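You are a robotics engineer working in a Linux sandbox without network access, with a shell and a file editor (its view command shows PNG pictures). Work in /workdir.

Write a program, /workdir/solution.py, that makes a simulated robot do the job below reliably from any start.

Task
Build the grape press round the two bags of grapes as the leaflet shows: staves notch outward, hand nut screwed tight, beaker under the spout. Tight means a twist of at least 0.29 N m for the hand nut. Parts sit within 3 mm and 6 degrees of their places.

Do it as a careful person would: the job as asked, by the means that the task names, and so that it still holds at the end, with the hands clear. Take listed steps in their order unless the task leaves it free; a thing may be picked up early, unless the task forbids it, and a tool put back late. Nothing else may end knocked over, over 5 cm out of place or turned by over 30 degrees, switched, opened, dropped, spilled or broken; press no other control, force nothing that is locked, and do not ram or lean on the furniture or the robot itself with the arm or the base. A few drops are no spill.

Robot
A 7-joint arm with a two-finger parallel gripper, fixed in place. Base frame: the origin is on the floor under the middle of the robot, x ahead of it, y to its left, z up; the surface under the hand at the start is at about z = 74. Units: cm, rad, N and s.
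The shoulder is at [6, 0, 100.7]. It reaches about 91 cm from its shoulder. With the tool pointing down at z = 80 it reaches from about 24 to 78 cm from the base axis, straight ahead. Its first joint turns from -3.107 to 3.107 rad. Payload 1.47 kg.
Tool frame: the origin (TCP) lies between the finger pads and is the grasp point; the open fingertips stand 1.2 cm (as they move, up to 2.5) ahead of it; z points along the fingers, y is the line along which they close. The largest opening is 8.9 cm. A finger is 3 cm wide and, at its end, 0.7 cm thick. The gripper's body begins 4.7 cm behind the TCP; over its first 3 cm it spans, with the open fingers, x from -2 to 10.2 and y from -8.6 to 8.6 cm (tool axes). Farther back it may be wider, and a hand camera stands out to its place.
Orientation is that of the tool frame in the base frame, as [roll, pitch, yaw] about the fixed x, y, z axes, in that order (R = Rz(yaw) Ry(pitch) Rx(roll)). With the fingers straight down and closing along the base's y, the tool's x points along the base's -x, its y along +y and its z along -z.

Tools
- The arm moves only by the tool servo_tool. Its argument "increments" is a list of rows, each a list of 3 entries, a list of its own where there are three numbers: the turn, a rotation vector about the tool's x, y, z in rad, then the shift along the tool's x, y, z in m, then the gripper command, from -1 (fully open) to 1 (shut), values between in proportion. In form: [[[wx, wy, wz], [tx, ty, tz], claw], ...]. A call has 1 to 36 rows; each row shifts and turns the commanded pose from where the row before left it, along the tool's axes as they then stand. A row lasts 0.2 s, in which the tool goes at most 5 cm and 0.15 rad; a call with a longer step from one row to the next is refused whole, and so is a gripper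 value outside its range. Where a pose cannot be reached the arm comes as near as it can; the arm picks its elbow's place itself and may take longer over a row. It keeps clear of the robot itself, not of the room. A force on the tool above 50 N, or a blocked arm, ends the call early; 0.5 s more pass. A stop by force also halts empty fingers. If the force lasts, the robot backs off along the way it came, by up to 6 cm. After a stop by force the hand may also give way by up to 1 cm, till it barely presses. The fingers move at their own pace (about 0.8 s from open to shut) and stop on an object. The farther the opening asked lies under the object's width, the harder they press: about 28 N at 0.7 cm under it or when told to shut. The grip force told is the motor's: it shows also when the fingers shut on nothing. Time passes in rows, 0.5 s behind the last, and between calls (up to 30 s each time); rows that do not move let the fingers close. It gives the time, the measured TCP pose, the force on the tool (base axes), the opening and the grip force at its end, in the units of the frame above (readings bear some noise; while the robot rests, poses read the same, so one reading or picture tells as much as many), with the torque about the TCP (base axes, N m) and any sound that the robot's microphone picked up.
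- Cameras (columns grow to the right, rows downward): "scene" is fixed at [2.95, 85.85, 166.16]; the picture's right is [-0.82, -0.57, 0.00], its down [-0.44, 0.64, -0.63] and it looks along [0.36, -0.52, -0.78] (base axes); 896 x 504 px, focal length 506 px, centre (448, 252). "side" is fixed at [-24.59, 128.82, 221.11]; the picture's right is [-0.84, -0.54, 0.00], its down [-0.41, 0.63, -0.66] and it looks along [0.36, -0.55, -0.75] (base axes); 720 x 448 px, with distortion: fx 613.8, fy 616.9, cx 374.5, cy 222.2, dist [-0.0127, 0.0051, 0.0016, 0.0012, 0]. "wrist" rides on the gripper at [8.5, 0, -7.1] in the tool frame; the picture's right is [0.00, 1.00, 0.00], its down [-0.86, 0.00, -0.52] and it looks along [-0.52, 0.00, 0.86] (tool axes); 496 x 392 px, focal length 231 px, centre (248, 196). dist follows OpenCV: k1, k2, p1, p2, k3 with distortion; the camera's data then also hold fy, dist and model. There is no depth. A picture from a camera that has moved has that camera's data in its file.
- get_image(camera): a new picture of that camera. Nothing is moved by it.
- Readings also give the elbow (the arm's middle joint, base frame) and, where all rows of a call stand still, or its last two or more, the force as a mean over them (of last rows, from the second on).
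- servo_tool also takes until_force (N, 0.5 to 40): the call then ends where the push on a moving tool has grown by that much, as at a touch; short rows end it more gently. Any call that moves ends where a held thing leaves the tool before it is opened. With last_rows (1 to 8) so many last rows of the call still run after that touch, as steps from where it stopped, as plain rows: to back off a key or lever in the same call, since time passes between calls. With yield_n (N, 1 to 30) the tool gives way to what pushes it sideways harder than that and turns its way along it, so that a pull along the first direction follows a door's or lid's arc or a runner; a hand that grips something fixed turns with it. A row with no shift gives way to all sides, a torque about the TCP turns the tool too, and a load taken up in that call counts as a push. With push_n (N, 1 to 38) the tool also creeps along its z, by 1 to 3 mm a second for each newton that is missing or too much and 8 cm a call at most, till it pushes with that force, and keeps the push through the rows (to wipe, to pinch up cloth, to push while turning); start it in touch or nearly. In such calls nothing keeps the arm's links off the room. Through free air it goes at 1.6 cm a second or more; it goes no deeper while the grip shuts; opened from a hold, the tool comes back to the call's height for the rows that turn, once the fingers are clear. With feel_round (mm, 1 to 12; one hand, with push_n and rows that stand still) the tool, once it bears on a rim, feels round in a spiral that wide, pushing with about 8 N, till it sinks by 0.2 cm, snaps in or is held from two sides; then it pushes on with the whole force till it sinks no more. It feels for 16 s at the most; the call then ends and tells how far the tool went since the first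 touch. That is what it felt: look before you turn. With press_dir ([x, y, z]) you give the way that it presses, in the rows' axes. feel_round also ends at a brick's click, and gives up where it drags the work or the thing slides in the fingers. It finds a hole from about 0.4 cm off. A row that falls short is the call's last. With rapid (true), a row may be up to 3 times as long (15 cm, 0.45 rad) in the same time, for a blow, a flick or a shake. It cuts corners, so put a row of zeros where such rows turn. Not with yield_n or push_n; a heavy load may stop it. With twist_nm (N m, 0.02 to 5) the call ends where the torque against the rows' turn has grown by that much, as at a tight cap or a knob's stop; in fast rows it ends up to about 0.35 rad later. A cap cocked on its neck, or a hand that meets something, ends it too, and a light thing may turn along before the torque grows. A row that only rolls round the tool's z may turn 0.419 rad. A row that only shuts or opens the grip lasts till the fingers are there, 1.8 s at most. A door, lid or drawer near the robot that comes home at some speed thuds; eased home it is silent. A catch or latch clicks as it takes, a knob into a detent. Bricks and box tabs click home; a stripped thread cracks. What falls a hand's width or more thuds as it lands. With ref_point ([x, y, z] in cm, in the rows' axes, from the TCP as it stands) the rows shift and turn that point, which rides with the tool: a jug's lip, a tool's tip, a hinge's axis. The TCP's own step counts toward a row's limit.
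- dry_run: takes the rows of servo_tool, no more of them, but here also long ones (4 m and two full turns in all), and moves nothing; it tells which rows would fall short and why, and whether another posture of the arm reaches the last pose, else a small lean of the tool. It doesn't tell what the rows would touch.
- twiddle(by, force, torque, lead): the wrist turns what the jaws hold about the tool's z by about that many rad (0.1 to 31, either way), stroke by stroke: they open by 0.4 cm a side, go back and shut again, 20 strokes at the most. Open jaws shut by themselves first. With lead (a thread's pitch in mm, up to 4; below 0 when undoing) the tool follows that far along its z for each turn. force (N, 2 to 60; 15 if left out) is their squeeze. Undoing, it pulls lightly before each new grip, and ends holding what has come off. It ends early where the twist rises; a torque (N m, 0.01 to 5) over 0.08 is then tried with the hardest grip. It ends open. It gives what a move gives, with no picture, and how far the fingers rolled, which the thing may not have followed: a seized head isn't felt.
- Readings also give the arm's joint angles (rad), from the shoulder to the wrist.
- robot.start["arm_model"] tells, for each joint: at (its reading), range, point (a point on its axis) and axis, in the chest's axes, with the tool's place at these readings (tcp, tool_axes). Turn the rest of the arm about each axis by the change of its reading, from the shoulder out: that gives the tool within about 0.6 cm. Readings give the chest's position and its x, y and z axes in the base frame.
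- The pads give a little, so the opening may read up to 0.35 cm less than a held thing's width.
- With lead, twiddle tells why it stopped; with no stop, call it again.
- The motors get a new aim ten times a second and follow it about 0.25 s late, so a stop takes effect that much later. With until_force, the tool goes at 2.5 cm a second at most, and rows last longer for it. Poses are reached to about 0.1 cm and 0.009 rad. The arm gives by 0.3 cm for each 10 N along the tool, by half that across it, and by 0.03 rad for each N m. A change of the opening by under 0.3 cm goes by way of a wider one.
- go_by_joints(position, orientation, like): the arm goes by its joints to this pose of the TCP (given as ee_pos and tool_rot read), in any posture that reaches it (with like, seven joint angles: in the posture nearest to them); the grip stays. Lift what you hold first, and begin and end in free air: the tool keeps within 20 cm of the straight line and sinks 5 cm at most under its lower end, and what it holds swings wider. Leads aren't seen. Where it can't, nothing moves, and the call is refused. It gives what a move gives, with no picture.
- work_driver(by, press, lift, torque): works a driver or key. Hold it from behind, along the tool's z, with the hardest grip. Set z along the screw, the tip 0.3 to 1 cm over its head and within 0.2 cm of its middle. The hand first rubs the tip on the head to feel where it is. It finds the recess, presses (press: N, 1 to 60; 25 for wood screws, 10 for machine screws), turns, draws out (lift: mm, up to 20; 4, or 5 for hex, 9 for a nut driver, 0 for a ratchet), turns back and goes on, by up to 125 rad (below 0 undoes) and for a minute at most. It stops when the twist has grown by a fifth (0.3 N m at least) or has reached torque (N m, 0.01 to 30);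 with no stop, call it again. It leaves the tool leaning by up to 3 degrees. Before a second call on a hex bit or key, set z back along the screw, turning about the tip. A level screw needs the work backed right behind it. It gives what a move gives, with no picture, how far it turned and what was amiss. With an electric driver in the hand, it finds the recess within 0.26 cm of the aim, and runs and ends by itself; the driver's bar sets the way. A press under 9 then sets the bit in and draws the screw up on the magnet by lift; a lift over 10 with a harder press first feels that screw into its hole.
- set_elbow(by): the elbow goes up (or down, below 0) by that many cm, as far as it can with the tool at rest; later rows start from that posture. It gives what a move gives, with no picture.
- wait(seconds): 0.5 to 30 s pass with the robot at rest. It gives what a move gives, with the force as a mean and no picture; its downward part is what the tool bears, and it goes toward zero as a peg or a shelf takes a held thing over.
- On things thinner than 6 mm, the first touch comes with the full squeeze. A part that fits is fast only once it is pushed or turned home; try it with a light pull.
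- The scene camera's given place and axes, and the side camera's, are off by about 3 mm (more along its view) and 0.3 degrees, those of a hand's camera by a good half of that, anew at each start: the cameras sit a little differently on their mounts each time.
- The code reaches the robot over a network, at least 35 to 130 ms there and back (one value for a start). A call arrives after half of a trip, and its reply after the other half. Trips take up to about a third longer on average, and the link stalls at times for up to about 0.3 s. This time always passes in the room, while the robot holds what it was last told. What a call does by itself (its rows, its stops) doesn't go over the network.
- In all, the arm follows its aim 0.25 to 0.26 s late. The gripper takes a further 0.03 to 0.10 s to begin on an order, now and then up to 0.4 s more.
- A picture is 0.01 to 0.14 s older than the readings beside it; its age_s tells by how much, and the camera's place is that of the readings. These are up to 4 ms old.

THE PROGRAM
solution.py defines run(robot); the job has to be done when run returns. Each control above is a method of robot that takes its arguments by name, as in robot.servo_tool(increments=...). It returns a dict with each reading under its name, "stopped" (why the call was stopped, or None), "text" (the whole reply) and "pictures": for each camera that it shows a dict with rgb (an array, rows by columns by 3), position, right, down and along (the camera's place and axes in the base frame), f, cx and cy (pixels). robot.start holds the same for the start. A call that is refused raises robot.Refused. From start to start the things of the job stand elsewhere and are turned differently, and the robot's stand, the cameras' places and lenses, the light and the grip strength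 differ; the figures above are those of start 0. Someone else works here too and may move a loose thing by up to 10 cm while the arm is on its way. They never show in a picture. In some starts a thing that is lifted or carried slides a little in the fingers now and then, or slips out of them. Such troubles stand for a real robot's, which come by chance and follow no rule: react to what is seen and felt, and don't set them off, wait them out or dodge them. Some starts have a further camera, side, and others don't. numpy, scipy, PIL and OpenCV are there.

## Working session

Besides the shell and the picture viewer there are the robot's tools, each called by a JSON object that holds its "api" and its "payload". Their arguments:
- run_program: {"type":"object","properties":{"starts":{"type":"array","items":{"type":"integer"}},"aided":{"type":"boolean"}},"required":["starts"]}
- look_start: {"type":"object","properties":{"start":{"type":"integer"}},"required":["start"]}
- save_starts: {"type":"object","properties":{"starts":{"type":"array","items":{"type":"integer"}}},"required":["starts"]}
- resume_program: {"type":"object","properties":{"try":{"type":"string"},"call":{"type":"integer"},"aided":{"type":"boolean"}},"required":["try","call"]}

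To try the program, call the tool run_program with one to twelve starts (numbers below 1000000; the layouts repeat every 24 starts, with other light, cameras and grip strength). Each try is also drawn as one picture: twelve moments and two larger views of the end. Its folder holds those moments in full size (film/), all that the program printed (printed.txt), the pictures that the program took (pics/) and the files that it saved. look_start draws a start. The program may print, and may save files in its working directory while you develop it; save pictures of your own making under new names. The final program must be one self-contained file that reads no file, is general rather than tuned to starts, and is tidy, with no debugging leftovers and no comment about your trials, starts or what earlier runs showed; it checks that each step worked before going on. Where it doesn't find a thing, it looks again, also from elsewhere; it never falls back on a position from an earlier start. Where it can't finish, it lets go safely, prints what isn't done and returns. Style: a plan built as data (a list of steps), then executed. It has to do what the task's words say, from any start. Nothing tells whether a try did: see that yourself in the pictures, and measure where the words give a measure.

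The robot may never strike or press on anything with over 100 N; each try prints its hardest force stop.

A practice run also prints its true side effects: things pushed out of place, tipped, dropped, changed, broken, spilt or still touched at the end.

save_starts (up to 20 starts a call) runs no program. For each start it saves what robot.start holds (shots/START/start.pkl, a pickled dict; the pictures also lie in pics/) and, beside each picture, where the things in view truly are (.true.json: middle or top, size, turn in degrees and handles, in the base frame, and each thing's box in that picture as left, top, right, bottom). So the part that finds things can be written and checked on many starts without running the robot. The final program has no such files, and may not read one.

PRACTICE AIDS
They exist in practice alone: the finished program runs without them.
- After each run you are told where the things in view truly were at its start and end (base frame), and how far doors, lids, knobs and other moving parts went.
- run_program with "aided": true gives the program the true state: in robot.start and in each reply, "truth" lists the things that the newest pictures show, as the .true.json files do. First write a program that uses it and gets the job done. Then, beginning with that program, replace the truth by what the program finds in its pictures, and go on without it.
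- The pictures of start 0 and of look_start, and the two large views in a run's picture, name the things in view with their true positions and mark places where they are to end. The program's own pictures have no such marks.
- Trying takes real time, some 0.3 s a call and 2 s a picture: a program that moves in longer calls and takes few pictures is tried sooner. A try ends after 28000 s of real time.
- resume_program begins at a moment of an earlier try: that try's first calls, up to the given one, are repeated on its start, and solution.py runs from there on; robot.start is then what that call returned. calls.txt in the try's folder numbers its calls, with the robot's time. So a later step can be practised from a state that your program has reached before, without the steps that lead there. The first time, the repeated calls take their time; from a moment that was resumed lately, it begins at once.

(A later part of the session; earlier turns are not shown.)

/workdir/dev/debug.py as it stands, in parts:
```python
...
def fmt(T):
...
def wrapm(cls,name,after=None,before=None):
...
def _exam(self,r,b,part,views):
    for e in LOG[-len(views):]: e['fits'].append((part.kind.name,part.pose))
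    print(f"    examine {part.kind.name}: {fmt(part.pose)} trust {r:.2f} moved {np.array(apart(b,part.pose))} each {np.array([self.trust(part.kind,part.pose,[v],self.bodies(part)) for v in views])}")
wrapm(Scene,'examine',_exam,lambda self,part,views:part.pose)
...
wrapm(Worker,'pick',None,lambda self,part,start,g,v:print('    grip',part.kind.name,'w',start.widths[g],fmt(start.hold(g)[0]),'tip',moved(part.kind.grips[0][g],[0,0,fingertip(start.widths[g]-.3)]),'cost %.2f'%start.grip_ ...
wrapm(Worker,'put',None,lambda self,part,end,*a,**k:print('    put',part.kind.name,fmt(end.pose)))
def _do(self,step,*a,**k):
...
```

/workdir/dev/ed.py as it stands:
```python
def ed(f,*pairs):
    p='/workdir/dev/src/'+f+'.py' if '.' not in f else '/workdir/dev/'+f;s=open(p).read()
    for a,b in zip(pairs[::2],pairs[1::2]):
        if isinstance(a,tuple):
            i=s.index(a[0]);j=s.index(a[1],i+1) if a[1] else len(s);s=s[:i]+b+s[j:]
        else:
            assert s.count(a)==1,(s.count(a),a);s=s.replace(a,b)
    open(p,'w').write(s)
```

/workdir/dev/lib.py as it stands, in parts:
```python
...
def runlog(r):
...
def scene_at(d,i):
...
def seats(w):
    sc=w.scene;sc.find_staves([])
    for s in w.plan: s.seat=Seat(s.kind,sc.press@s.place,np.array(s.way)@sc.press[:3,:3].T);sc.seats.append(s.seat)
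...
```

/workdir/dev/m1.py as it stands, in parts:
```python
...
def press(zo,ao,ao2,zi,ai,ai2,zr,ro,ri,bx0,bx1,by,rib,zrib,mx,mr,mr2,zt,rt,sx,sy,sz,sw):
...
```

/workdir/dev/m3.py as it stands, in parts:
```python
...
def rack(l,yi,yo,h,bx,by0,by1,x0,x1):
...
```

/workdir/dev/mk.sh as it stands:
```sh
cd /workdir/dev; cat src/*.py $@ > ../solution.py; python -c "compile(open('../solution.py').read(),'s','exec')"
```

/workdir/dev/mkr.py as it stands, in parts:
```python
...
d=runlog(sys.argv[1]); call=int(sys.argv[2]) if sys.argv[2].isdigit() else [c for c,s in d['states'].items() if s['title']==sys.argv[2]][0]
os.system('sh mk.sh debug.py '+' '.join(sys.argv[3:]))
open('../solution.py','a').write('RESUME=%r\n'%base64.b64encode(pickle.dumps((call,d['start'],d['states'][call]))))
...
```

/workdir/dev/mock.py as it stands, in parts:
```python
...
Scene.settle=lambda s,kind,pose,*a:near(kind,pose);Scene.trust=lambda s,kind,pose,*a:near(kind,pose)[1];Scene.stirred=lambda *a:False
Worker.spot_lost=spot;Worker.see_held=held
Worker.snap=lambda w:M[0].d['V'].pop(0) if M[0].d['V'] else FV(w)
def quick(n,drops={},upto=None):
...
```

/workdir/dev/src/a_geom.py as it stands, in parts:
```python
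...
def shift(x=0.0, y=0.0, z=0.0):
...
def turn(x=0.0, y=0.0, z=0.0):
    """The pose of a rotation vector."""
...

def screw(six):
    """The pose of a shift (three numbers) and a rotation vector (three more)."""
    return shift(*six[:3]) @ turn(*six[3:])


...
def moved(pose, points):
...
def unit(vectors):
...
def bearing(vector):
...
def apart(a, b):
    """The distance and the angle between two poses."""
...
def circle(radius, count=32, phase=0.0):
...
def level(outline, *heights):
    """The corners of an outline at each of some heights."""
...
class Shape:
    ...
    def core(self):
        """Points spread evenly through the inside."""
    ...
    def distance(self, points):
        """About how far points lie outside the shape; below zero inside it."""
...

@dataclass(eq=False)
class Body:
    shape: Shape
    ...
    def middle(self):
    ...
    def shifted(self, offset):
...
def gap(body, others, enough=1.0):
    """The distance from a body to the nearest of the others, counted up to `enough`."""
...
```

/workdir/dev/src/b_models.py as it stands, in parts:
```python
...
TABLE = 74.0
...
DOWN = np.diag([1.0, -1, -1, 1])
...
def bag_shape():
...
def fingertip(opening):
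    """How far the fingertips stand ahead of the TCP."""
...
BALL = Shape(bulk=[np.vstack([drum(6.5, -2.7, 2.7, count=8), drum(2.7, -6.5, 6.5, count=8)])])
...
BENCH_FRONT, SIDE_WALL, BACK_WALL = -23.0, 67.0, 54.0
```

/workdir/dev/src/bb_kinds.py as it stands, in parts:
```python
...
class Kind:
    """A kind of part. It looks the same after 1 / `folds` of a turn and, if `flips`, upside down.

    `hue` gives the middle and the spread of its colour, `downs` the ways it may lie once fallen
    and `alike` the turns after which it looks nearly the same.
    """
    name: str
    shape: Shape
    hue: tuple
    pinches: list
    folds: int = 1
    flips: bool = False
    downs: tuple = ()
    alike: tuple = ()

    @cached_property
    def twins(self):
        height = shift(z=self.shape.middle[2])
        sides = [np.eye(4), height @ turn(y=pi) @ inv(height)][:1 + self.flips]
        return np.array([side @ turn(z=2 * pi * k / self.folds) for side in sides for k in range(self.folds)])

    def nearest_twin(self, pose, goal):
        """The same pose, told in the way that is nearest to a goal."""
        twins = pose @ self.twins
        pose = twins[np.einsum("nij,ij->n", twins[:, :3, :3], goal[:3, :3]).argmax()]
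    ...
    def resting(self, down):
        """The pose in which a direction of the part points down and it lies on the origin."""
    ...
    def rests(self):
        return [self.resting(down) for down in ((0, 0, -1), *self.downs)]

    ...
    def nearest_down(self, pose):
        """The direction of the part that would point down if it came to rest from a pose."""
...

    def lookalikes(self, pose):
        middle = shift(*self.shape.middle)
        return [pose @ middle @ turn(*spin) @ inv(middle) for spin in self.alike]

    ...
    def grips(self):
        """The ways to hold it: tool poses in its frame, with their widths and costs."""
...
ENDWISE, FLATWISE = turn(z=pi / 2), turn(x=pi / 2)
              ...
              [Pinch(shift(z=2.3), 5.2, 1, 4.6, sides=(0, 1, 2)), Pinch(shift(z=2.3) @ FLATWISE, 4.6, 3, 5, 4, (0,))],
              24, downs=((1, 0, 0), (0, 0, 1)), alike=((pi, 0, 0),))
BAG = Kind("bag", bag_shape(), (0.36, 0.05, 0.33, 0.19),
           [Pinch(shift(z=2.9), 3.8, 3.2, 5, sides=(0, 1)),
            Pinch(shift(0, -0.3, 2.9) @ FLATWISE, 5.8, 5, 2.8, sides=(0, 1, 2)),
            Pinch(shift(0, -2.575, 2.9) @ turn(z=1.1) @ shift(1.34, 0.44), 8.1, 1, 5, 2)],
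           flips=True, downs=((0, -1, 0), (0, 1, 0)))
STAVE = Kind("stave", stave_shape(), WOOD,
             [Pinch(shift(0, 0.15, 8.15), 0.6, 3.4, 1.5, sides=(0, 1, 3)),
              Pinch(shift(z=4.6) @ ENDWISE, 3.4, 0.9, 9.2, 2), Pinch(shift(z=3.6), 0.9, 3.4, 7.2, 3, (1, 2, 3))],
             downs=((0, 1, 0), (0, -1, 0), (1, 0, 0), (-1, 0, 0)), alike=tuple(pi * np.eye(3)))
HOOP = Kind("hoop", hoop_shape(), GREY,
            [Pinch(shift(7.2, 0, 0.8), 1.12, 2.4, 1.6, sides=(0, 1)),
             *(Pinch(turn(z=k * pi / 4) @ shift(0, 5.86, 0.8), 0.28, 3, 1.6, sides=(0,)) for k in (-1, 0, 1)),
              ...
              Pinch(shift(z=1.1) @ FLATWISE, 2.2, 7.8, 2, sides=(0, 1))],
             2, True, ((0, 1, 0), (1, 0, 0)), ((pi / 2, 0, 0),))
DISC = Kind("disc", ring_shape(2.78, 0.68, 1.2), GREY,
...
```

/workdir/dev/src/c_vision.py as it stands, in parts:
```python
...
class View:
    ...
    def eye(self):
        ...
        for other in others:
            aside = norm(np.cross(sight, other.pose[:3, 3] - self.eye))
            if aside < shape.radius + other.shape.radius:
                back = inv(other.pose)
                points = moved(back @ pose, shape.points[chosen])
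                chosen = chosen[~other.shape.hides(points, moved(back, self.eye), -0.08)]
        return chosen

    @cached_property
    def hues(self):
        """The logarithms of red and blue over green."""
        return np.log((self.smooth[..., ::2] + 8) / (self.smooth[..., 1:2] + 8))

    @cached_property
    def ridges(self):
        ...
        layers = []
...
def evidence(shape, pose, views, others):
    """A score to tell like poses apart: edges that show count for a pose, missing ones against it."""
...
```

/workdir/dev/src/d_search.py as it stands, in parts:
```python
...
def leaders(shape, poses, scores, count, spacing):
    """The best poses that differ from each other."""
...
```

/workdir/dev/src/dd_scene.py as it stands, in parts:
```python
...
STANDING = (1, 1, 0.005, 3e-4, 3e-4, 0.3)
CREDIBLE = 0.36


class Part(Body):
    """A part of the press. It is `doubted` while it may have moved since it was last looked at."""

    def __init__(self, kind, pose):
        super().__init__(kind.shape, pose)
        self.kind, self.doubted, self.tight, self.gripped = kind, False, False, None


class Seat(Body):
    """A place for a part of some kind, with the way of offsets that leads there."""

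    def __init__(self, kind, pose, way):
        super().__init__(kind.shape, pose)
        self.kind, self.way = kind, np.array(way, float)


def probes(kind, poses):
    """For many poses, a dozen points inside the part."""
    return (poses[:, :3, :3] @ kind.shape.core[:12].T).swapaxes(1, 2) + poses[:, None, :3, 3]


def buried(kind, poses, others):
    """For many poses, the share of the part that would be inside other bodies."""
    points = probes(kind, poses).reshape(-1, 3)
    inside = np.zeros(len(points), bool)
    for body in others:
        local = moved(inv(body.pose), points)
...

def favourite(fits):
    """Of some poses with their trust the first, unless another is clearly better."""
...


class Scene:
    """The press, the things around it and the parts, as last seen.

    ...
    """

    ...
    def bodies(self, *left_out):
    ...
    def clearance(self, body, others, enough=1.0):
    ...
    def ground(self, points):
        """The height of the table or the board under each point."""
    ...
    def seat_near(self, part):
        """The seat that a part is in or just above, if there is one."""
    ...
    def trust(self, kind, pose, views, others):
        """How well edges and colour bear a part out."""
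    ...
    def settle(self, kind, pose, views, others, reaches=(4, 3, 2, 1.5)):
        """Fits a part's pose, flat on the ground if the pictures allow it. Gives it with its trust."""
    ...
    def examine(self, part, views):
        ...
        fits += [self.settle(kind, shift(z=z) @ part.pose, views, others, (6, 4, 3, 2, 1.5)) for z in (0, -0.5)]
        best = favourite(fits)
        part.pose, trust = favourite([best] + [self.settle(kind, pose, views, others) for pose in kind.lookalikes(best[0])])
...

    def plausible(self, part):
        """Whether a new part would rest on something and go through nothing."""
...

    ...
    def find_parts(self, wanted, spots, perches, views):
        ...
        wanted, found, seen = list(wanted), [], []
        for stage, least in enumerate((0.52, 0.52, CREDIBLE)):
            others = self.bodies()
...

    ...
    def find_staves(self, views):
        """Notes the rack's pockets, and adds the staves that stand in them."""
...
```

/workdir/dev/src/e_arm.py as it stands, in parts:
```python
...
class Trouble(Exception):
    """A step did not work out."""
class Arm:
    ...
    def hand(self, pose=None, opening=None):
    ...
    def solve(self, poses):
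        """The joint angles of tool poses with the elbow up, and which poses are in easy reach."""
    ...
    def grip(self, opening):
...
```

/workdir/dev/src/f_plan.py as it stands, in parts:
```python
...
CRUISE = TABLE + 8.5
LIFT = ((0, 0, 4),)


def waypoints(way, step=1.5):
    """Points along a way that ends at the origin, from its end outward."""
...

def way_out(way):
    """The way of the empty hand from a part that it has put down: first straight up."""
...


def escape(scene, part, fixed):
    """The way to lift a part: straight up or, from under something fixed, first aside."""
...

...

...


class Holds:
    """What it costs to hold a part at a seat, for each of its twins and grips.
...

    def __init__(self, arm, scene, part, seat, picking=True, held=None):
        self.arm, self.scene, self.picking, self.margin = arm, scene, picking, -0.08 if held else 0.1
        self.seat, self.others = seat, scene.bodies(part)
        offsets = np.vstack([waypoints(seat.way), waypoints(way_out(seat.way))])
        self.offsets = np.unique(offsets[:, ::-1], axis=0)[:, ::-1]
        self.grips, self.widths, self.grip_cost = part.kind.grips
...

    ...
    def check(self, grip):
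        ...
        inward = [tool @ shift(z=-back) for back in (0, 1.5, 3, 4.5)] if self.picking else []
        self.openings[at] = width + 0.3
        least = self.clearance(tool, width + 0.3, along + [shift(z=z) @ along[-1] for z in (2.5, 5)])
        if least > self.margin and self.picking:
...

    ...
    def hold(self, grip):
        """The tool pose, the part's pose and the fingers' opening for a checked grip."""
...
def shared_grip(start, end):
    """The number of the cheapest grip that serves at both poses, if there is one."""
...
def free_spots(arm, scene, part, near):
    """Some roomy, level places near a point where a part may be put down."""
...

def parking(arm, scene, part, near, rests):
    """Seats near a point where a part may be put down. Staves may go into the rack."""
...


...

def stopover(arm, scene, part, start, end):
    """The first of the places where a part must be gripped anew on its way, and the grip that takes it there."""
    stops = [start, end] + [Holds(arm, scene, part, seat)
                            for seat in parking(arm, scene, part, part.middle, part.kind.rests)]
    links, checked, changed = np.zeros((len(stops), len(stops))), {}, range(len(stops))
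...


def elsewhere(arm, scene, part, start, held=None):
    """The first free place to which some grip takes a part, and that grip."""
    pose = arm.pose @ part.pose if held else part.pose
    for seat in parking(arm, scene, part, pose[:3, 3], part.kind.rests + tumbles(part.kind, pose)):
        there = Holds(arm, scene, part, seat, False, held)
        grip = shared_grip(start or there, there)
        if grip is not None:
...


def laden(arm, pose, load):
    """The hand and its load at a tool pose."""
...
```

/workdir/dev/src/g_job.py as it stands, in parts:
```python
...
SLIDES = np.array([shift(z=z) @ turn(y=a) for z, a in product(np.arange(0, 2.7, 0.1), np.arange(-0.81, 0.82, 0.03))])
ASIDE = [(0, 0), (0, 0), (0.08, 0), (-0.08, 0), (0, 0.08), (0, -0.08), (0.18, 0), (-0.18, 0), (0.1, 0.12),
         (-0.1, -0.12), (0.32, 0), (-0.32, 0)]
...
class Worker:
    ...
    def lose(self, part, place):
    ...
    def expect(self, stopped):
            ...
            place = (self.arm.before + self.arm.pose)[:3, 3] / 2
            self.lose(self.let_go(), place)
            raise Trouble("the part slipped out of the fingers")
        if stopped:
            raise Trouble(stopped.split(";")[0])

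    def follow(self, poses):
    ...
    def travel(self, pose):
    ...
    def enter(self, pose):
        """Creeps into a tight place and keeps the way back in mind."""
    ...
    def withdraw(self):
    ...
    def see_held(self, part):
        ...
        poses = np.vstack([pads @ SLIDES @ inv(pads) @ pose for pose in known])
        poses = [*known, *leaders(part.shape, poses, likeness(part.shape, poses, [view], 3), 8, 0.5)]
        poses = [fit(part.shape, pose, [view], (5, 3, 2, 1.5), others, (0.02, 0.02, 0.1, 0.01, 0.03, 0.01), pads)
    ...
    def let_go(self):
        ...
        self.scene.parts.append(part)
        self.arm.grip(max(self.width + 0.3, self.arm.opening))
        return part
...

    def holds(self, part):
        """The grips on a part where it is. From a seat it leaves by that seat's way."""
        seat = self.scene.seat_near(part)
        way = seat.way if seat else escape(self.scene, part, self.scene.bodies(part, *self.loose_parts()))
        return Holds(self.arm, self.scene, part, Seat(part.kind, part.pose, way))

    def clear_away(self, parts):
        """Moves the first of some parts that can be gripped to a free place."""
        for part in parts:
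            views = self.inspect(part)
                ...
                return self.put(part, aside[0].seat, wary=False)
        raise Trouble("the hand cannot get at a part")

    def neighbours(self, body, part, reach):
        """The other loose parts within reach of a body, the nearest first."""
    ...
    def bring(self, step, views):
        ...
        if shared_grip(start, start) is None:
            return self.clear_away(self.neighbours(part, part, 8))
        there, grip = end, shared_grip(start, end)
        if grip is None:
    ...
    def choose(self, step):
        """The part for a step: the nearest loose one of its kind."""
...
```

View /workdir/v/a.png

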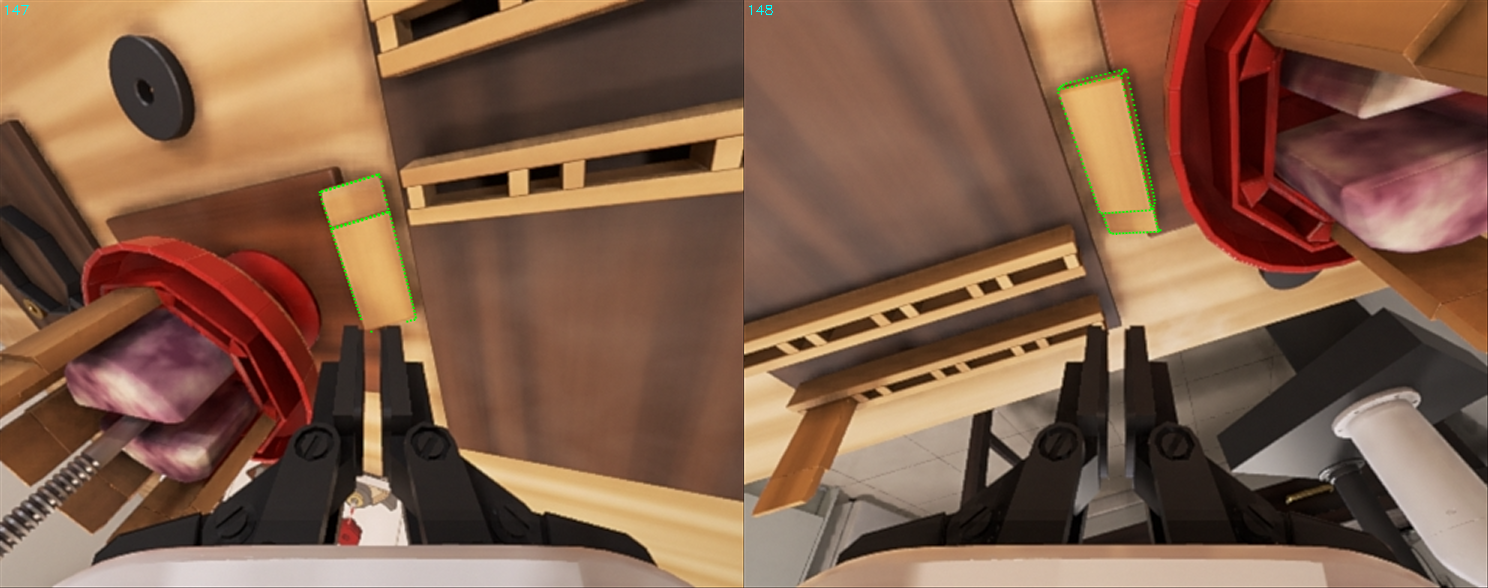

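```bash
cd /workdir/dev; export OMP_NUM_THREADS=1 OPENBLAS_NUM_THREADS=1
python - <<'E'
from ed import ed
ed('bb_kinds',
'''    `hue` gives the middle and the spread of its colour, `downs` the ways it may lie once fallen
    and `alike` the turns after which it looks nearly the same.
''','''    `hue` gives the middle and the spread of its colour and `alike` the moves after which it looks nearly
    the same. One of its `downs` points down once it has fallen; from its `leans` it falls upright.
''',
'''    alike: tuple = ()

''','''    alike: tuple = ()
    leans: tuple = ()

''',
'''        height = shift(z=self.shape.middle[2])
        sides = [np.eye(4), height @ turn(y=pi) @ inv(height)][:1 + self.flips]
''','''        sides = [np.eye(4), rolled(self.shape.middle[2], y=pi)][:1 + self.flips]
''',
('    def lookalikes(','    @cached_property\n    def grips'),'',
'alike=((pi, 0, 0),))\nBAG','alike=(rolled(2.3, pi),))\nBAG',
('BAG = Kind','STAVE = Kind'),'''BAG = Kind("bag", bag_shape(), (0.36, 0.05, 0.33, 0.19),
           [Pinch(shift(z=2.9), 3.8, 3.2, 5, sides=(0, 1)),
            Pinch(shift(0, -0.5, 2.9) @ FLATWISE, 5.8, 6, 2.4, sides=(0, 1, 2))],
           flips=True, downs=((0, -1, 0), (0, 1, 0)), alike=tuple(rolled(2.9, k * pi / 2) for k in (1, 2, 3)),
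           leans=tuple((side * lean, 0, -1) for lean in (0.45, 0.6) for side in (-1, 1)))
''',
'''             downs=((0, 1, 0), (0, -1, 0), (1, 0, 0), (-1, 0, 0)), alike=tuple(pi * np.eye(3)))
''','''             downs=((0, 1, 0), (0, -1, 0), (1, 0, 0), (-1, 0, 0)),
             alike=(turn(z=pi), *(rolled(z, *spin) for z in (3.6, 4.6) for spin in pi * np.eye(2))))
''',
'((pi / 2, 0, 0),))','(rolled(1.1, pi / 2),))',
'alike=((pi, 0, 0),))','alike=(rolled(1.3, pi),))')
ed('a_geom','''def screw(six):''','''def rolled(height, x=0.0, y=0.0):
    """A turn about a level axis at some height."""
    return shift(z=height) @ turn(x, y) @ shift(z=-height)


def screw(six):''')
ed('dd_scene',
('class Part(Body)','def probes'),'''class Part(Body):
    """A part of the press. It is `doubted` while it may have moved since it was last looked at.

    `lead` is the evidence gathered for the way round that it lies, `gripped` its pose in the tool frame when picked.
    """

    def __init__(self, kind, pose):
        super().__init__(kind.shape, pose)
        self.kind, self.doubted, self.tight, self.gripped = kind, False, False, None
        self.lead = 6 * (pose[2, 2] > 0.9)


class Seat(Body):
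    """A place for a part of some kind, with the ways of offsets that lead there and away.

    The fingers let go by a `spare` width and leave straight up or, from under a leaning part, sideways.
    """

    def __init__(self, kind, pose, way, leaning=False):
        super().__init__(kind.shape, pose)
        self.kind, self.way, self.spare = kind, np.array(way, float), 1.6 if leaning else 0.3
        aside = unit(pose[:3, 2] * [1, 1, 0]) * -5.5
        self.way_out = [aside + LIFT[0], aside] if leaning else [*self.way[self.way[:, 2] > 4], *LIFT]


''',
'CREDIBLE = 0.36\n','LIFT = ((0, 0, 4),)\n',
'(0.52, 0.52, CREDIBLE)','(0.52, 0.52, 0.36)',
('def favourite','class Scene'),'',
('        best = favourite(fits)','    def plausible'),'''        pose = max(fits, key=lambda pair: pair[1] * (1.08 if pair is fits[0] else 1))[0]
        poses = [pose] + [self.settle(kind, pose @ move, views, others)[0] for move in kind.alike]
        scores = [evidence(kind.shape, pose, views, others)
                  + part.lead * (apart(kind.nearest_twin(pose, part.pose), part.pose)[1] < 0.7) for pose in poses]
        part.pose, part.lead = poses[np.argmax(scores)], min(np.ptp(sorted(scores)[-2:]), 10)
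        return self.trust(kind, part.pose, views, others)

''')
ed('f_plan','LIFT = ((0, 0, 4),)\n','',('def way_out','def escape'),'',
'''        offsets = np.vstack([waypoints(seat.way), waypoints(way_out(seat.way))])
''','''        offsets = np.vstack([waypoints(seat.way), waypoints(seat.way_out)])
''',
'''        self.openings[at] = width + 0.3
        least = self.clearance(tool, width + 0.3, along''','''        self.openings[at] = width + self.seat.spare
        least = self.clearance(tool, self.openings[at], along''',
'picking=True, held=None):','picking=True, held=None, ignored=()):',
'seat, scene.bodies(part)\n','seat, scene.bodies(part, *ignored)\n',
('def parking','def stopover'),'''def parking(arm, scene, part, near, downs):
    """Seats near a point where a part may be put down, with some direction of it downward or in the rack."""
    others = [other for other in scene.parts if other is not part]
    strays = [other for other in others if not scene.seat_near(other)]
    for pocket in sorted(scene.pockets, key=lambda pocket: norm(pocket.middle - near)):
        if part.kind is STAVE and gap(pocket, others) > 0.5 and gap(pocket, strays, 4) > 3:
            for side in (0, pi):
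                yield Seat(STAVE, pocket.pose @ turn(z=side), pocket.way)
    first = np.random.uniform(0, pi / 4)
    for down, spot, yaw in product(downs, free_spots(arm, scene, part, near), np.arange(8) * pi / 4):
        if yaw < 2 * pi / part.kind.folds or any(down[:2]):
            pose = shift(*spot) @ turn(z=first + yaw) @ part.kind.resting(down)
            yield Seat(part.kind, pose, ((0, 0, 5), (0, 0, 3)), tuple(down) in part.kind.leans)


''',
'part.middle, part.kind.rests)]','part.middle, (UPRIGHT, *part.kind.downs))]',
('def elsewhere','        there = Holds('),'''def elsewhere(arm, scene, part, start, held=None):
    """The first free place to which some grip takes a part, and that grip. At worst it topples there."""
    kind, pose = part.kind, arm.pose @ part.pose if held else part.pose
    toppling = [share * kind.nearest_down(pose) - pose[2, :3] for share in (2.5, 1, 0.4, 0)]
    for seat in parking(arm, scene, part, pose[:3, 3], (UPRIGHT, *kind.leans, *kind.downs, *toppling)):
''',
'def laden(','''def outlets(scene, part):
    """The level shifts that take a part into the open past all other things, the best first."""
    others, merits = scene.bodies(part), {}
    for way in level(circle(1, 24, np.random.uniform(0, pi)), 0):
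        for length in range(1, 11):
            there = part.shifted(length * way + [0, 0, 0.4])
            if scene.clearance(there, others) < 0 or moved(inv(scene.press), there.middle)[1] < BENCH_FRONT + 6:
                break
            if length > 2:
                above = Body(BALL, shift(*there.middle + [0, 0, 11]))
                merits[tuple(length * way)] = gap(above, others, 3) + np.random.uniform(0, 0.5) - 0.05 * length
    return np.array(sorted(merits, key=merits.get, reverse=True))


def stroke(arm, scene, part):
    """The first and last tool pose for the shut fingertips to push a part into the open."""
    others, weight = scene.bodies(part), moved(part.pose, part.shape.core.mean(axis=0))
    leans = np.vstack([[0, 0], *(circle(lean, 8) for lean in (0.35, 0.7, 1.05))])

    def free(tools, bodies):
        return all(scene.clearance(arm.hand(tool, 0), bodies, 0.3) > 0.15 for tool in tools)

    for push, lean, roll, rise in product(outlets(scene, part)[:25], leans, np.arange(4) * pi / 2, (-0.6, 0, 0.4)):
        stance = turn(z=bearing(push)) @ turn(*lean) @ turn(z=roll) @ DOWN @ shift(z=-fingertip(0))
        tool = shift(*weight + [0, 0, rise + 1.5 * abs(stance[2, 0]) + 0.7 * abs(stance[2, 1])]) @ stance
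        if not free([tool], others):
            continue
        touch = next((back for back in np.arange(11, 0, -1) if not free([shift(*-back * unit(push)) @ tool], [part])), 0)
        tools = [shift(*ahead * unit(push)) @ tool for ahead in np.arange(-2, norm(push)) - touch]
        inward = [tools[0] @ shift(z=-back) for back in (0, 1.5, 3, 4.5)]
        if touch and free(tools, others) and free(inward, [part, *others]) and arm.solve(tools + inward)[1].all():
            return tools[0], tools[-1]
    raise Trouble(f"the hand cannot get at the {part.kind.name}")


def laden(''')
ed('bb_kinds','((0, 0, -1), *self.downs)','(UPRIGHT, *self.downs)','''@dataclass
class Pinch''','''UPRIGHT = (0, 0, -1)


@dataclass
class Pinch''')
ed('g_job',
'''        self.let_go()
        self.trail = [shift(*offset) @ self.arm.aim for offset in way_out(seat.way)]
        self.withdraw()

    def let_go(self):''','''        self.let_go(seat.spare)
        self.trail = [shift(*offset) @ self.arm.aim for offset in seat.way_out]
        self.withdraw()

    def shove(self, part):
        """Pushes a part that cannot be gripped into the open."""
        first, last = stroke(self.arm, self.scene, part)
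        self.arm.grip(0)
        self.travel(first @ shift(z=-4.5))
        self.enter(first)
        self.lose(part, part.middle)
        self.enter(last)
        self.withdraw()

    def let_go(self, spare=0.3):''',
'max(self.width + 0.3, self.arm.opening)','max(self.width + spare, self.arm.opening)',
'''    def holds(self, part):
        """The grips on a part where it is. From a seat it leaves by that seat's way."""''','''    def holds(self, part, ignored=()):
        """The grips on a part where it is. From a seat it leaves by that seat's way."""''',
'Seat(part.kind, part.pose, way))','Seat(part.kind, part.pose, way), ignored=ignored)',
'''        """Moves the first of some parts that can be gripped to a free place."""
        for part in parts:''','''        """Moves the first of some parts that can be gripped to a free place, or else shoves one."""
        if not parts:
            raise Trouble("the hand has no room")
        for part in parts:''',
'''        raise Trouble("the hand cannot get at a part")
''','''        return self.shove(parts[0])
''',
'''            return self.clear_away(self.neighbours(part, part, 8))
''','''            near = self.neighbours(part, part, 8)
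            start = self.holds(part, near)
            return self.shove(part) if shared_grip(start, start) is None else self.clear_away(near)
''',
'''        poses = [*known, *leaders(''','''        touched = moved(tool @ shift(z=fingertip(self.arm.opening)), PAD)
        poses = poses[[part.shape.distance(moved(inv(pose), touched)).min() < 0.1 for pose in poses]]
        poses = [*known, *leaders(''',
'ASIDE = [','PAD = np.array(list(product((-1.2, -0.6, 0, 0.6, 1.2), [0], (-0.25, -1))))\nASIDE = [')
E
grep -n "way_out\|LIFT" src/*.py
```

```text
src/dd_scene.py:6:LIFT = ((0, 0, 4),)
src/dd_scene.py:31:        self.way_out = [aside + LIFT[0], aside] if leaning else [*self.way[self.way[:, 2] > 4], *LIFT]
src/f_plan.py:27:    return LIFT if free(LIFT, least) else next((way for way in ways if free(way, 0.8)), LIFT)
src/f_plan.py:40:        offsets = np.vstack([waypoints(seat.way), waypoints(seat.way_out)])
src/g_job.py:375:        self.trail = [shift(*offset) @ self.arm.aim for offset in seat.way_out]
```

```bash
cd /workdir/dev; export OMP_NUM_THREADS=1 OPENBLAS_NUM_THREADS=1
python - <<'E'
from ed import ed
ed('g_job','product((-1.2, -0.6, 0, 0.6, 1.2), [0], (-0.25, -1))','product(np.linspace(-1.4, 1.4, 5), [0], (-0.2, -1))')
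E
cat > t17.py <<'E'
from mock import *
np.set_printoptions(precision=2,suppress=True)
# lying bag: planning over many poses
for n in (33,41):
    m,w=quick(n,upto='bag 1');sc=w.scene
    bag=[p for p in sc.parts if p.kind is BAG and abs(p.pose[2,2])<.5][0];print(n,(inv(sc.press)@bag.pose)[:3])
    P0=bag.pose
    for k in range(9):
        if k: 
            bag.pose=shift(*np.r_[moved(P0,BAG.shape.middle)[:2],sc.ground(P0[None,:3,3])[0]])@turn(z=k*.8)@BAG.rests[1+k%2]
        t=time.time();st=w.holds(bag);end=Holds(w.arm,sc,bag,w.plan[1].seat,False)
        a=shared_grip(st,st);b=a is not None and stopover(w.arm,sc,bag,st,end);t1=time.time();c=a is not None and elsewhere(w.arm,sc,bag,st)
        if c:
            T=c[0].hold(c[1])[0];print(k,bool(b),'down',-c[0].seat.pose[2,:3],'tool z in bag',BAG.grips[0][c[1]][:3,2],'tip',moved(BAG.grips[0][c[1]],[0,0,fingertip(5.5)]),'tool z',T[:3,2],'cost %.1f'%st.grip_cost[c[1]],'%.1f %.1f'%(t1-t,time.time()-t1),w.arm.solve(T)[0][0])
        else: print(k,a,b,c)
E
python t17.py
```

```text
33 [[ 0.11 -0.43  0.89 13.02]
 [-0.98 -0.19  0.03  4.89]
 [ 0.15 -0.88 -0.45  3.99]]
0 False down [-0.51 -0.   -0.86] tool z in bag [-0.5   0.87 -0.  ] tip [ 1.8  -1.33  2.9 ] tool z [ 0.94 -0.23 -0.26] cost 2.0 24.5 28.2 [-1.56  0.27  0.    2.74  1.78  1.28  1.23]
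1 False down [-0.41 -0.   -0.91] tool z in bag [-0.97  0.26 -0.  ] tip [ 0.89 -1.28  2.9 ] tool z [-0.92  0.05 -0.4 ] cost 0.8 0.6 0.2 [-0.57  0.94  0.    1.36 -0.5   1.91  1.06]
2 False down [-0.41 -0.   -0.91] tool z in bag [-0.87 -0.5   0.  ] tip [ 1.42 -0.36  2.9 ] tool z [ 0.91  0.23 -0.36] cost 0.8 0.3 1.6 [-1.52  0.37  0.    2.44  1.27  1.29 -1.01]
3 False down [-0.51 -0.   -0.86] tool z in bag [-0.5   0.87 -0.  ] tip [1.8  0.27 2.9 ] tool z [ 0.35  0.9  -0.26] cost 0.5 0.2 20.5 [-1.3   0.94  0.    1.44  0.66  1.93 -1.6 ]
4 False down [-0.41 -0.   -0.91] tool z in bag [-0.97 -0.26  0.  ] tip [2.19 1.26 2.9 ] tool z [-0.01 -0.92 -0.4 ] cost 3.6 2.9 1.4 [-0.32  0.12  0.    2.78 -1.77  1.1  -1.71]
5 False down [-0.41 -0.   -0.91] tool z in bag [-0.97  0.26 -0.  ] tip [ 0.89 -1.28  2.9 ] tool z [ 0.9 -0.2 -0.4] cost 0.8 0.3 2.7 [-1.42  0.14  0.    2.78  1.84  1.09  1.68]
6 False down [-0.41 -0.   -0.91] tool z in bag [-0.71 -0.71  0.  ] tip [ 2.86 -0.84  2.9 ] tool z [ 0.89  0.35 -0.29] cost 1.7 0.3 2.2 [-1.56  0.45  0.    2.35  1.13  1.41 -0.94]
7 False down [-0.51 -0.   -0.86] tool z in bag [-0.5   0.87 -0.  ] tip [ 1.8  -0.79  2.9 ] tool z [ 0.95 -0.17 -0.26] cost 0.8 0.3 18.5 [-1.56  0.29  0.    2.68  1.72  1.28 -1.88]
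8 False down [-0.41 -0.   -0.91] tool z in bag [-0.87 -0.5   0.  ] tip [ 1.95 -0.54  2.9 ] tool z [-0.02 -0.93 -0.36] cost 0.6 1.2 0.4 [-0.3   0.21  0.    2.7  -1.77  1.15 -1.59]
41 [[-0.23  0.32  0.92 14.25]
 [ 0.97  0.06  0.22 -0.3 ]
 [ 0.01  0.95 -0.32  3.79]]
0 False down [-0.51 -0.   -0.86] tool z in bag [-0.5  -0.87  0.  ] tip [2.2  0.25 2.9 ] tool z [ 0.9   0.34 -0.26] cost 2.7 0.8 8.7 [-0.97  0.37  0.    2.52  1.74  1.26 -0.84]
1 False down [-0.41 -0.   -0.91] tool z in bag [-0.97  0.26 -0.  ] tip [ 2.19 -1.19  2.9 ] tool z [-0.5  -0.77 -0.4 ] cost 1.4 0.3 0.3 [ 0.04  0.79  0.    1.63 -0.85  1.62  0.89]
2 False down [-0.41 -0.   -0.91] tool z in bag [-0.71 -0.71  0.  ] tip [ 2.26 -0.87  2.9 ] tool z [ 0.9   0.34 -0.29] cost 0.8 0.3 1.3 [-0.94  0.35  0.    2.54  1.76  1.22 -1.01]
3 False down [-0.51 -0.   -0.86] tool z in bag [-0.71  0.71 -0.  ] tip [ 0.86 -0.5   2.9 ] tool z [ 0.06 -0.93 -0.36] cost 0.5 0.3 10.2 [ 0.08  0.44  0.    2.3  -1.41  1.23  0.75]
4 False down [-0.51 -0.   -0.86] tool z in bag [-0.5  -0.87  0.  ] tip [ 3.27 -0.91  2.9 ] tool z [ 0.58  0.77 -0.26] cost 2.6 2.5 8.9 [-1.01  0.59  0.    2.09  1.14  1.49  2.48]
5 False down [-0.41 -0.   -0.91] tool z in bag [-0.97  0.26 -0.  ] tip [ 1.59 -1.11  2.9 ] tool z [-0.48 -0.78 -0.4 ] cost 0.9 0.2 0.3 [ 0.04  0.78  0.    1.67 -0.87  1.59  0.89]
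6 False down [-0.41 -0.   -0.91] tool z in bag [-0.71 -0.71  0.  ] tip [ 2.26 -0.6   2.9 ] tool z [ 0.84  0.47 -0.29] cost 0.9 0.3 1.7 [-0.98  0.42  0.    2.42  1.56  1.27 -0.95]
7 False down [-0.51 -0.   -0.86] tool z in bag [-0.71  0.71 -0.  ] tip [ 1.03 -0.96  2.9 ] tool z [ 0.26 -0.89 -0.36] cost 1.0 0.3 11.4 [ 0.06  0.35  0.    2.46 -1.66  1.15  0.81]
8 False down [-0.51 -0.   -0.86] tool z in bag [-0.5  -0.87  0.  ] tip [ 3.74 -0.91  2.9 ] tool z [ 0.51  0.82 -0.26] cost 5.6 1.3 12.1 [-1.01  0.62  0.    2.02  1.06  1.55  2.5 ]
```

```bash
cd /workdir/dev; export OMP_NUM_THREADS=1 OPENBLAS_NUM_THREADS=1
cat > t18.py <<'E'
from mock import *
np.set_printoptions(precision=2,suppress=True)
d=runlog('019_start31');n=len(d['log']);sc=scene_at(d,n-1);m,w=quick(31);w.scene=sc;seats(w)
k,P=d['log'][n-1]['fits'][-1];p=min(sc.parts,key=lambda q:norm(q.pose-P));B=inv(sc.press)
for _ in range(3):
    t=time.time();a,b=stroke(w.arm,sc,p);print((B@a@shift(z=2.4))[:3,3],(B@b)[:3,3]-(B@a)[:3,3],'z',(B@a)[:3,2],'y',(B@a)[:3,1],round(time.time()-t,1))
# random fallen parts round the press
rng=np.random.default_rng(int(sys.argv[1]));tot=0
for title in ('stave 6','half plate 2','block 1','disc','washer','hand nut','hoop','bag 2'):
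    m,w=quick(int(rng.choice([26,30,31,35,40,45])),upto=title);sc=w.scene;st=[s for s in w.plan if s.title==title][0];p=w.choose(st);B=inv(sc.press);cnt=[0,0,0]
    while cnt[0]<12:
        xy=moved(sc.press,[[*rng.uniform(-16,16,2),0]]);R=p.kind.rests[rng.integers(len(p.kind.rests))]
        p.pose=shift(*xy[0])@turn(z=rng.uniform(0,7))@R;p.pose=shift(z=sc.ground(moved(p.pose,p.shape.corners)).max()-TABLE)@p.pose
        if gap(p,sc.bodies(p))<-.05 or buried(p.kind,p.pose[None],sc.bodies(p))[0]>0: continue
        cnt[0]+=1;t=time.time();h=w.holds(p,w.neighbours(p,p,8))
        if shared_grip(h,h) is not None: continue
        cnt[1]+=1;t1=time.time()
        try: a,b=stroke(w.arm,sc,p);r=((B@b)[:3,3]-(B@a)[:3,3],(B@a)[:3,2])
        except Trouble: r='NONE';cnt[2]+=1
        print('  ',title,moved(B,p.middle),(B@p.pose)[:3,2],r,round(t1-t),round(time.time()-t1),flush=True)
    print(title,cnt,flush=True)
E
timeout 560 python t18.py 0
```

```text
Traceback (most recent call last):
  File "/workdir/dev/t18.py", line 6, in <module>
    t=time.time();a,b=stroke(w.arm,sc,p);print((B@a@shift(z=2.4))[:3,3],(B@b)[:3,3]-(B@a)[:3,3],'z',(B@a)[:3,2],'y',(B@a)[:3,1],round(time.time()-t,1))
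                      ~~~~~~^^^^^^^^^^^^
  File "/workdir/dev/src/f_plan.py", line 223, in stroke
    raise Trouble(f"the hand cannot get at the {part.kind.name}")
lib.Trouble: the hand cannot get at the stave
```

```bash
cd /workdir/dev; export OMP_NUM_THREADS=1 OPENBLAS_NUM_THREADS=1
python - <<'E'
from mock import *
np.set_printoptions(precision=2,suppress=True)
d=runlog('019_start31');n=len(d['log']);sc=scene_at(d,n-1);m,w=quick(31);w.scene=sc;seats(w)
k,P=d['log'][n-1]['fits'][-1];p=min(sc.parts,key=lambda q:norm(q.pose-P));B=inv(sc.press);arm=w.arm
O=outlets(sc,p);print(len(O),(O[:12]@B[:3,:3].T))
print([(q.kind.name,moved(B,q.middle).round(1)) for q in sc.parts if norm(q.middle-p.middle)<16])
others, weight = sc.bodies(p), moved(p.pose, p.shape.core.mean(axis=0))
leans = np.vstack([[0, 0], *(circle(lean, 8) for lean in (0.35, 0.7, 1.05))])
def free(tools, bodies): return all(sc.clearance(arm.hand(tool, 0), bodies, 0.3) > 0.15 for tool in tools)
for push in [*O[:4],sc.press[:3,1]*8,sc.press[:3,1]*-8]:
  c=np.zeros(6)
  for lean, roll, rise in product(leans, np.arange(4) * pi / 2, (-0.6, 0, 0.4)):
    stance = turn(z=bearing(push)) @ turn(*lean) @ turn(z=roll) @ DOWN @ shift(z=-fingertip(0))
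    tool = shift(*weight + [0, 0, rise + 1.5 * abs(stance[2, 0]) + 0.7 * abs(stance[2, 1])]) @ stance
    if not free([tool], others): continue
    touch = next((back for back in np.arange(11, 0, -1) if not free([shift(*-back * unit(push)) @ tool], [p])), 0)
    tools = [shift(*ahead * unit(push)) @ tool for ahead in np.arange(-2, norm(push)) - touch]
    inward = [tools[0] @ shift(z=-back) for back in (0, 1.5, 3, 4.5)]
    c+=np.cumprod([1,touch>0,free(tools,others),free(inward,others),free(inward,[p]),arm.solve(tools+inward)[1].all()])
  print(push@B[:3,:3].T,c)
E
```

```text
21 [[ 0.86 -7.95 -0.  ]
 [ 0.75 -6.96 -0.  ]
 [ 0.65 -5.97 -0.  ]
 [ 0.97 -8.95 -0.  ]
 [ 0.54 -4.97 -0.  ]
 [ 1.08 -9.94 -0.  ]
 [ 0.43 -3.98 -0.  ]
 [-0.77 -4.94 -0.  ]
 [ 0.32 -2.98 -0.  ]
 [-0.61 -3.95 -0.  ]
 [-0.46 -2.96 -0.  ]
 [-0.54  4.97  0.  ]]
[('bag', array([-0. ,  2.7, 10.2])), ('bag', array([-0.1, -2.6, 10.1])), ('stave', array([ 0. , -5.4, 11.8])), ('stave', array([-3.9,  3.9, 11.8])), ('stave', array([-9.7, -3. ,  1.3])), ('stave', array([-16.2, -13. ,   5.7])), ('stave', array([-16.1,  -6.8,   5.7])), ('stave', array([-22.3,  -6.7,   5.7]))]
[ 0.86 -7.95 -0.  ] [15. 10.  0.  0.  0.  0.]
[ 0.75 -6.96 -0.  ] [15. 10.  2.  2.  2.  0.]
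[ 0.65 -5.97 -0.  ] [15. 10.  5.  5.  5.  0.]
[ 0.97 -8.95 -0.  ] [15. 10.  0.  0.  0.  0.]
[-0.  8. -0.] [12. 10.  0.  0.  0.  0.]
[ 0. -8.  0.] [12. 10.  8.  8.  8.  0.]
```

```bash
cd /workdir/dev; export OMP_NUM_THREADS=1 OPENBLAS_NUM_THREADS=1
python - <<'E'
from ed import ed
ed('lib.py','sc=w.scene;sc.find_staves([])','sc=w.scene;keep=list(sc.parts);sc.find_staves([]);sc.parts=keep')
E
timeout 560 python t18.py 0
```

```text
[-9.25  4.43  1.22] [ -0.83 -10.97  -0.  ] z [ 0.34 -0.03 -0.94] y [0.08 1.   0.  ] 0.1
[-10.35   4.43   1.22] [  0.9  -10.96  -0.  ] z [ 0.34  0.03 -0.94] y [-0.08  1.    0.  ] 0.1
[-10.53   3.4    1.82] [ 1.25 -9.92 -0.  ] z [ 0.34  0.04 -0.94] y [-0.12  0.99  0.  ] 0.1
   stave 6 [ 1.4  13.92  1.7 ] [0.54 0.84 0.  ] (array([-3.57,  1.8 , -0.  ]), array([-0.31,  0.15, -0.94])) 2 6
   stave 6 [-3.72 15.91  1.7 ] [-1.   -0.09 -0.  ] (array([-4.99,  0.33, -0.  ]), array([-0.23,  0.26, -0.94])) 0 1
   stave 6 [-11.68   7.09   2.8 ] [0.82 0.57 0.  ] (array([-3.41,  6.11,  0.  ]), array([ 0.24,  0.83, -0.5 ])) 5 3
   stave 6 [-0.45 12.46  0.45] [0.97 0.26 0.  ] NONE 0 14
stave 6 [12, 4, 1]
   half plate 2 [ -9.65 -13.1    2.38] [ 0.64  0.09 -0.76] (array([ 0.84, -3.91,  0.  ]), array([ 0.,  0., -1.])) 1 0
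   half plate 2 [-6.44  5.5   2.4 ] [ 0.  0. -1.] NONE 2 17
   half plate 2 [0.94 9.15 2.54] [-0.38  0.62 -0.69] NONE 0 18
   half plate 2 [-13.89  10.92   2.38] [-0.61  0.2  -0.76] (array([-4.78,  1.47, -0.  ]), array([ 0.,  0., -1.])) 0 0
   half plate 2 [-4.98 -2.23  2.4 ] [ 0.  0. -1.] NONE 2 18
half plate 2 [12, 5, 3]
   block 1 [1.73 9.91 2.2 ] [-0. -0.  1.] NONE 4 19
   block 1 [-2.79 10.18  2.1 ] [0.31 0.95 0.  ] NONE 3 20
   block 1 [-7.37 11.62  2.1 ] [0.9  0.43 0.  ] NONE 2 30
   block 1 [-4.98 15.84  3.9 ] [-0.8 -0.6 -0. ] (array([3.82, 1.19, 0.  ]), array([-0.1 ,  0.33, -0.94])) 3 2
   block 1 [-10.15  12.16   1.1 ] [-0. -0.  1.] (array([2.98, 5.2 , 0.  ]), array([ 0.32,  0.56, -0.76])) 2 35
block 1 [12, 5, 3]
disc [12, 0, 0]
   washer [ 6.75 -1.27  1.4 ] [-0. -0.  1.] NONE 7 23
   washer [-8.79 -4.41  1.4 ] [-0. -0.  1.] (array([-10.06,   4.46,  -0.  ]), array([ 0.35,  0.79, -0.5 ])) 6 2
washer [12, 2, 1]
   hand nut [-3.47  8.1   2.92] [ 0.39 -0.45  0.8 ] NONE 27 24
   hand nut [-4.39 -5.44  2.92] [-0.34  0.49  0.8 ] (array([ 4.52, -8.92,  0.  ]), array([ 0.77,  0.39, -0.5 ])) 25 16
hand nut [12, 2, 1]
   hoop [-8.35 10.3   1.9 ] [-0. -0.  1.] NONE 5 22
hoop [12, 1, 1]
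   bag 2 [-1.93  8.75  3.  ] [-0.48  0.88 -0.  ] NONE 3 17
bag 2 [12, 1, 1]
```

```bash
cd /workdir/dev; export OMP_NUM_THREADS=1 OPENBLAS_NUM_THREADS=1
python - <<'E'
from ed import ed
ed('f_plan',('def outlets','def laden('),'''def stroke_through(arm, scene, part, tool, ahead):
    """The tool poses at which the shut fingertips begin and end a push through a pose, and what it gains."""
    others, length = scene.bodies(part), 0

    def free(pose, bodies):
        return scene.clearance(arm.hand(pose, 0), bodies, 0.2) > 0.15

    while free(tool, others) and not free(tool, [part]):
        tool = shift(*-ahead) @ tool
    first = shift(*-0.6 * ahead) @ tool
    inward = [first @ shift(z=-back) for back in (0, 1.5, 3, 4.5)]
    if not all(free(pose, [part, *others]) for pose in (tool, *inward)):
        return None
    while length < 10 and free(shift(*(length + 1) * ahead) @ tool, others):
        there = part.shifted(length * ahead + [0, 0, 0.4])
        if scene.clearance(there, others) < 0 or moved(inv(scene.press), there.middle)[1] < BENCH_FRONT + 6:
            break
        length += 1
    last = shift(*length * ahead) @ tool
    if length < 3 or not arm.solve([*inward, last])[1].all():
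        return None
    before, after = (gap(Body(BALL, shift(*part.middle + far * ahead + [0, 0, 11])), others, 3) for far in (0, length))
    return first, last, after - before


def stroke(arm, scene, part):
    """Of many pushes that get a part into the open, a good one near its middle: its first and last tool pose."""
    random, strokes = np.random.default_rng(), {}
    for _ in range(5000):
        ahead = level(circle(1, 1, random.uniform(0, 2 * pi)), 0)[0]
        aside = part.pose[:3, :3] @ (random.choice(part.shape.core) - part.shape.middle)
        stance = turn(*random.normal(0, 0.55, 2)) @ turn(z=random.uniform(0, 2 * pi)) @ DOWN
        tips = part.middle + aside + [0, 0, np.abs(stance[2, :2]) @ [1.5, 0.7] - 0.15]
        push = stroke_through(arm, scene, part, shift(*tips) @ stance @ shift(z=-fingertip(0)), ahead)
        if push:
            strokes[push[2] - abs(np.cross(aside, ahead)[2]) - aside[2] - 2 * stance[2, 2]] = push[:2]
        if len(strokes) > 40:
            break
    if not strokes:
        raise Trouble(f"the hand cannot get at the {part.kind.name}")
    return strokes[max(strokes)]


''')
E
timeout 575 python t18.py 0
```

```text
[-10.04   0.95   2.22] [ -0.13 -10.6   -0.  ] z [ 0.47 -0.1  -0.88] y [0.75 0.57 0.34] 14.4
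[-10.15   4.7    2.18] [  0.33 -10.6   -0.  ] z [ 0.6   0.14 -0.79] y [-0.8   0.08 -0.6 ] 19.4
[-10.27   3.82   1.46] [  0.65 -10.58  -0.  ] z [ 0.33  0.05 -0.94] y [-0.54  0.83 -0.15] 19.7
   stave 6 [ 1.4  13.92  1.7 ] [0.54 0.84 0.  ] (array([ 4.38, -1.42,  0.  ]), array([-0.32,  0.26, -0.91])) 2 31
   stave 6 [-3.72 15.91  1.7 ] [-1.   -0.09 -0.  ] (array([3.33, 1.37, 0.  ]), array([ 0.37,  0.52, -0.77])) 0 44
   stave 6 [-11.68   7.09   2.8 ] [0.82 0.57 0.  ] (array([5.3 , 6.78, 0.  ]), array([ 0.15,  0.47, -0.87])) 6 18
   stave 6 [-0.45 12.46  0.45] [0.97 0.26 0.  ] NONE 0 20
stave 6 [12, 4, 1]
   half plate 2 [ -9.65 -13.1    2.38] [ 0.64  0.09 -0.76] (array([ 2.91, -4.78,  0.  ]), array([ 0.15, -0.11, -0.98])) 1 3
   half plate 2 [-6.44  5.5   2.4 ] [ 0.  0. -1.] (array([4.45, 9.62, 0.  ]), array([ 0.79,  0.13, -0.59])) 2 32
   half plate 2 [0.94 9.15 2.54] [-0.38  0.62 -0.69] (array([-10.12,   3.15,  -0.  ]), array([-0.35, -0.28, -0.89])) 0 31
   half plate 2 [-13.89  10.92   2.38] [-0.61  0.2  -0.76] (array([-1.04, 10.55, -0.  ]), array([ 0.09,  0.46, -0.88])) 0 4
   half plate 2 [-4.98 -2.23  2.4 ] [ 0.  0. -1.] NONE 3 25
half plate 2 [12, 5, 1]
   block 1 [1.73 9.91 2.2 ] [-0. -0.  1.] (array([-8.31,  6.58,  0.  ]), array([-0.81,  0.31, -0.5 ])) 5 30
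   block 1 [-2.79 10.18  2.1 ] [0.31 0.95 0.  ] NONE 3 36
   block 1 [-7.37 11.62  2.1 ] [0.9  0.43 0.  ] (array([5.89, 6.27, 0.  ]), array([ 0.27,  0.59, -0.76])) 2 55
   block 1 [-4.98 15.84  3.9 ] [-0.8 -0.6 -0. ] (array([3.75, 2.66, 0.  ]), array([ 0.33,  0.51, -0.79])) 4 60
   block 1 [-10.15  12.16   1.1 ] [-0. -0.  1.] (array([5.72, 7.71, 0.  ]), array([ 0.27,  0.57, -0.78])) 2 49
block 1 [12, 5, 1]
disc [12, 0, 0]
```

```bash
cd /workdir/dev; export OMP_NUM_THREADS=1 OPENBLAS_NUM_THREADS=1
cat > bags.py <<'E'

RATE.update({'bag':1,'beaker':0})
def _stop(self,step):
    if step.title=='stave 1': raise RuntimeError('TEST stop')
wrapm(Worker,'attempt',None,_stop)
E
python - <<'E'
from ed import ed
ed('debug.py',"wrapm(Worker,'put',None","wrapm(Worker,'shove',None,lambda self,part:print('TEST shove',part.kind.name,fmt(part.pose)))\nwrapm(Worker,'put',None",
"trust {r:.2f} moved","trust {r:.2f} lead {part.lead:.0f} moved")
E
timeout 500 python mock.py 33; sh mk.sh debug.py drop.py bags.py
```

```text
start 33
Traceback (most recent call last):
  File "/workdir/dev/mock.py", line 82, in <module>
    try: run(M[0])
         ~~~^^^^^^
  File "/workdir/dev/src/g_job.py", line 510, in run
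    worker.build()
    ~~~~~~~~~~~~^^
  File "/workdir/dev/src/g_job.py", line 490, in build
    self.attempt(step)
    ~~~~~~~~~~~~^^^^^^
  File "/workdir/dev/src/g_job.py", line 479, in attempt
    views = self.inspect(step.part)
  File "/workdir/dev/src/g_job.py", line 204, in inspect
    if scene.examine(part, views) < 0.32:
       ~~~~~~~~~~~~~^^^^^^^^^^^^^
  File "/workdir/dev/src/dd_scene.py", line 164, in examine
    scores = [evidence(kind.shape, pose, views, others)
              ~~~~~~~~^^^^^^^^^^^^^^^^^^^^^^^^^^^^^^^^^
  File "/workdir/dev/src/c_vision.py", line 214, in evidence
    return sum(share @ (shown - 0.4) for _, share, shown in borne_out(shape, pose, views, others))
  File "/workdir/dev/src/c_vision.py", line 214, in <genexpr>
    return sum(share @ (shown - 0.4) for _, share, shown in borne_out(shape, pose, views, others))
                                                            ~~~~~~~~~^^^^^^^^^^^^^^^^^^^^^^^^^^^^
  File "/workdir/dev/src/c_vision.py", line 195, in borne_out
    chosen = view.visible(shape, pose, others)
             ^^^^^^^^^^^^
AttributeError: 'FV' object has no attribute 'visible'

33 calls 14 cpu 5
```

```bash
cd /workdir/dev; export OMP_NUM_THREADS=1 OPENBLAS_NUM_THREADS=1
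python - <<'E'
from ed import ed
ed('mock.py',"Worker.spot_lost=spot;","import lib;lib.evidence=lambda *a:0\nWorker.spot_lost=spot;")
E
timeout 500 python mock.py 33; sh mk.sh debug.py drop.py bags.py
```

```text
start 33
disc: there is no free way
The press is built and the hand nut is tight.
33 calls 449 cpu 77
```

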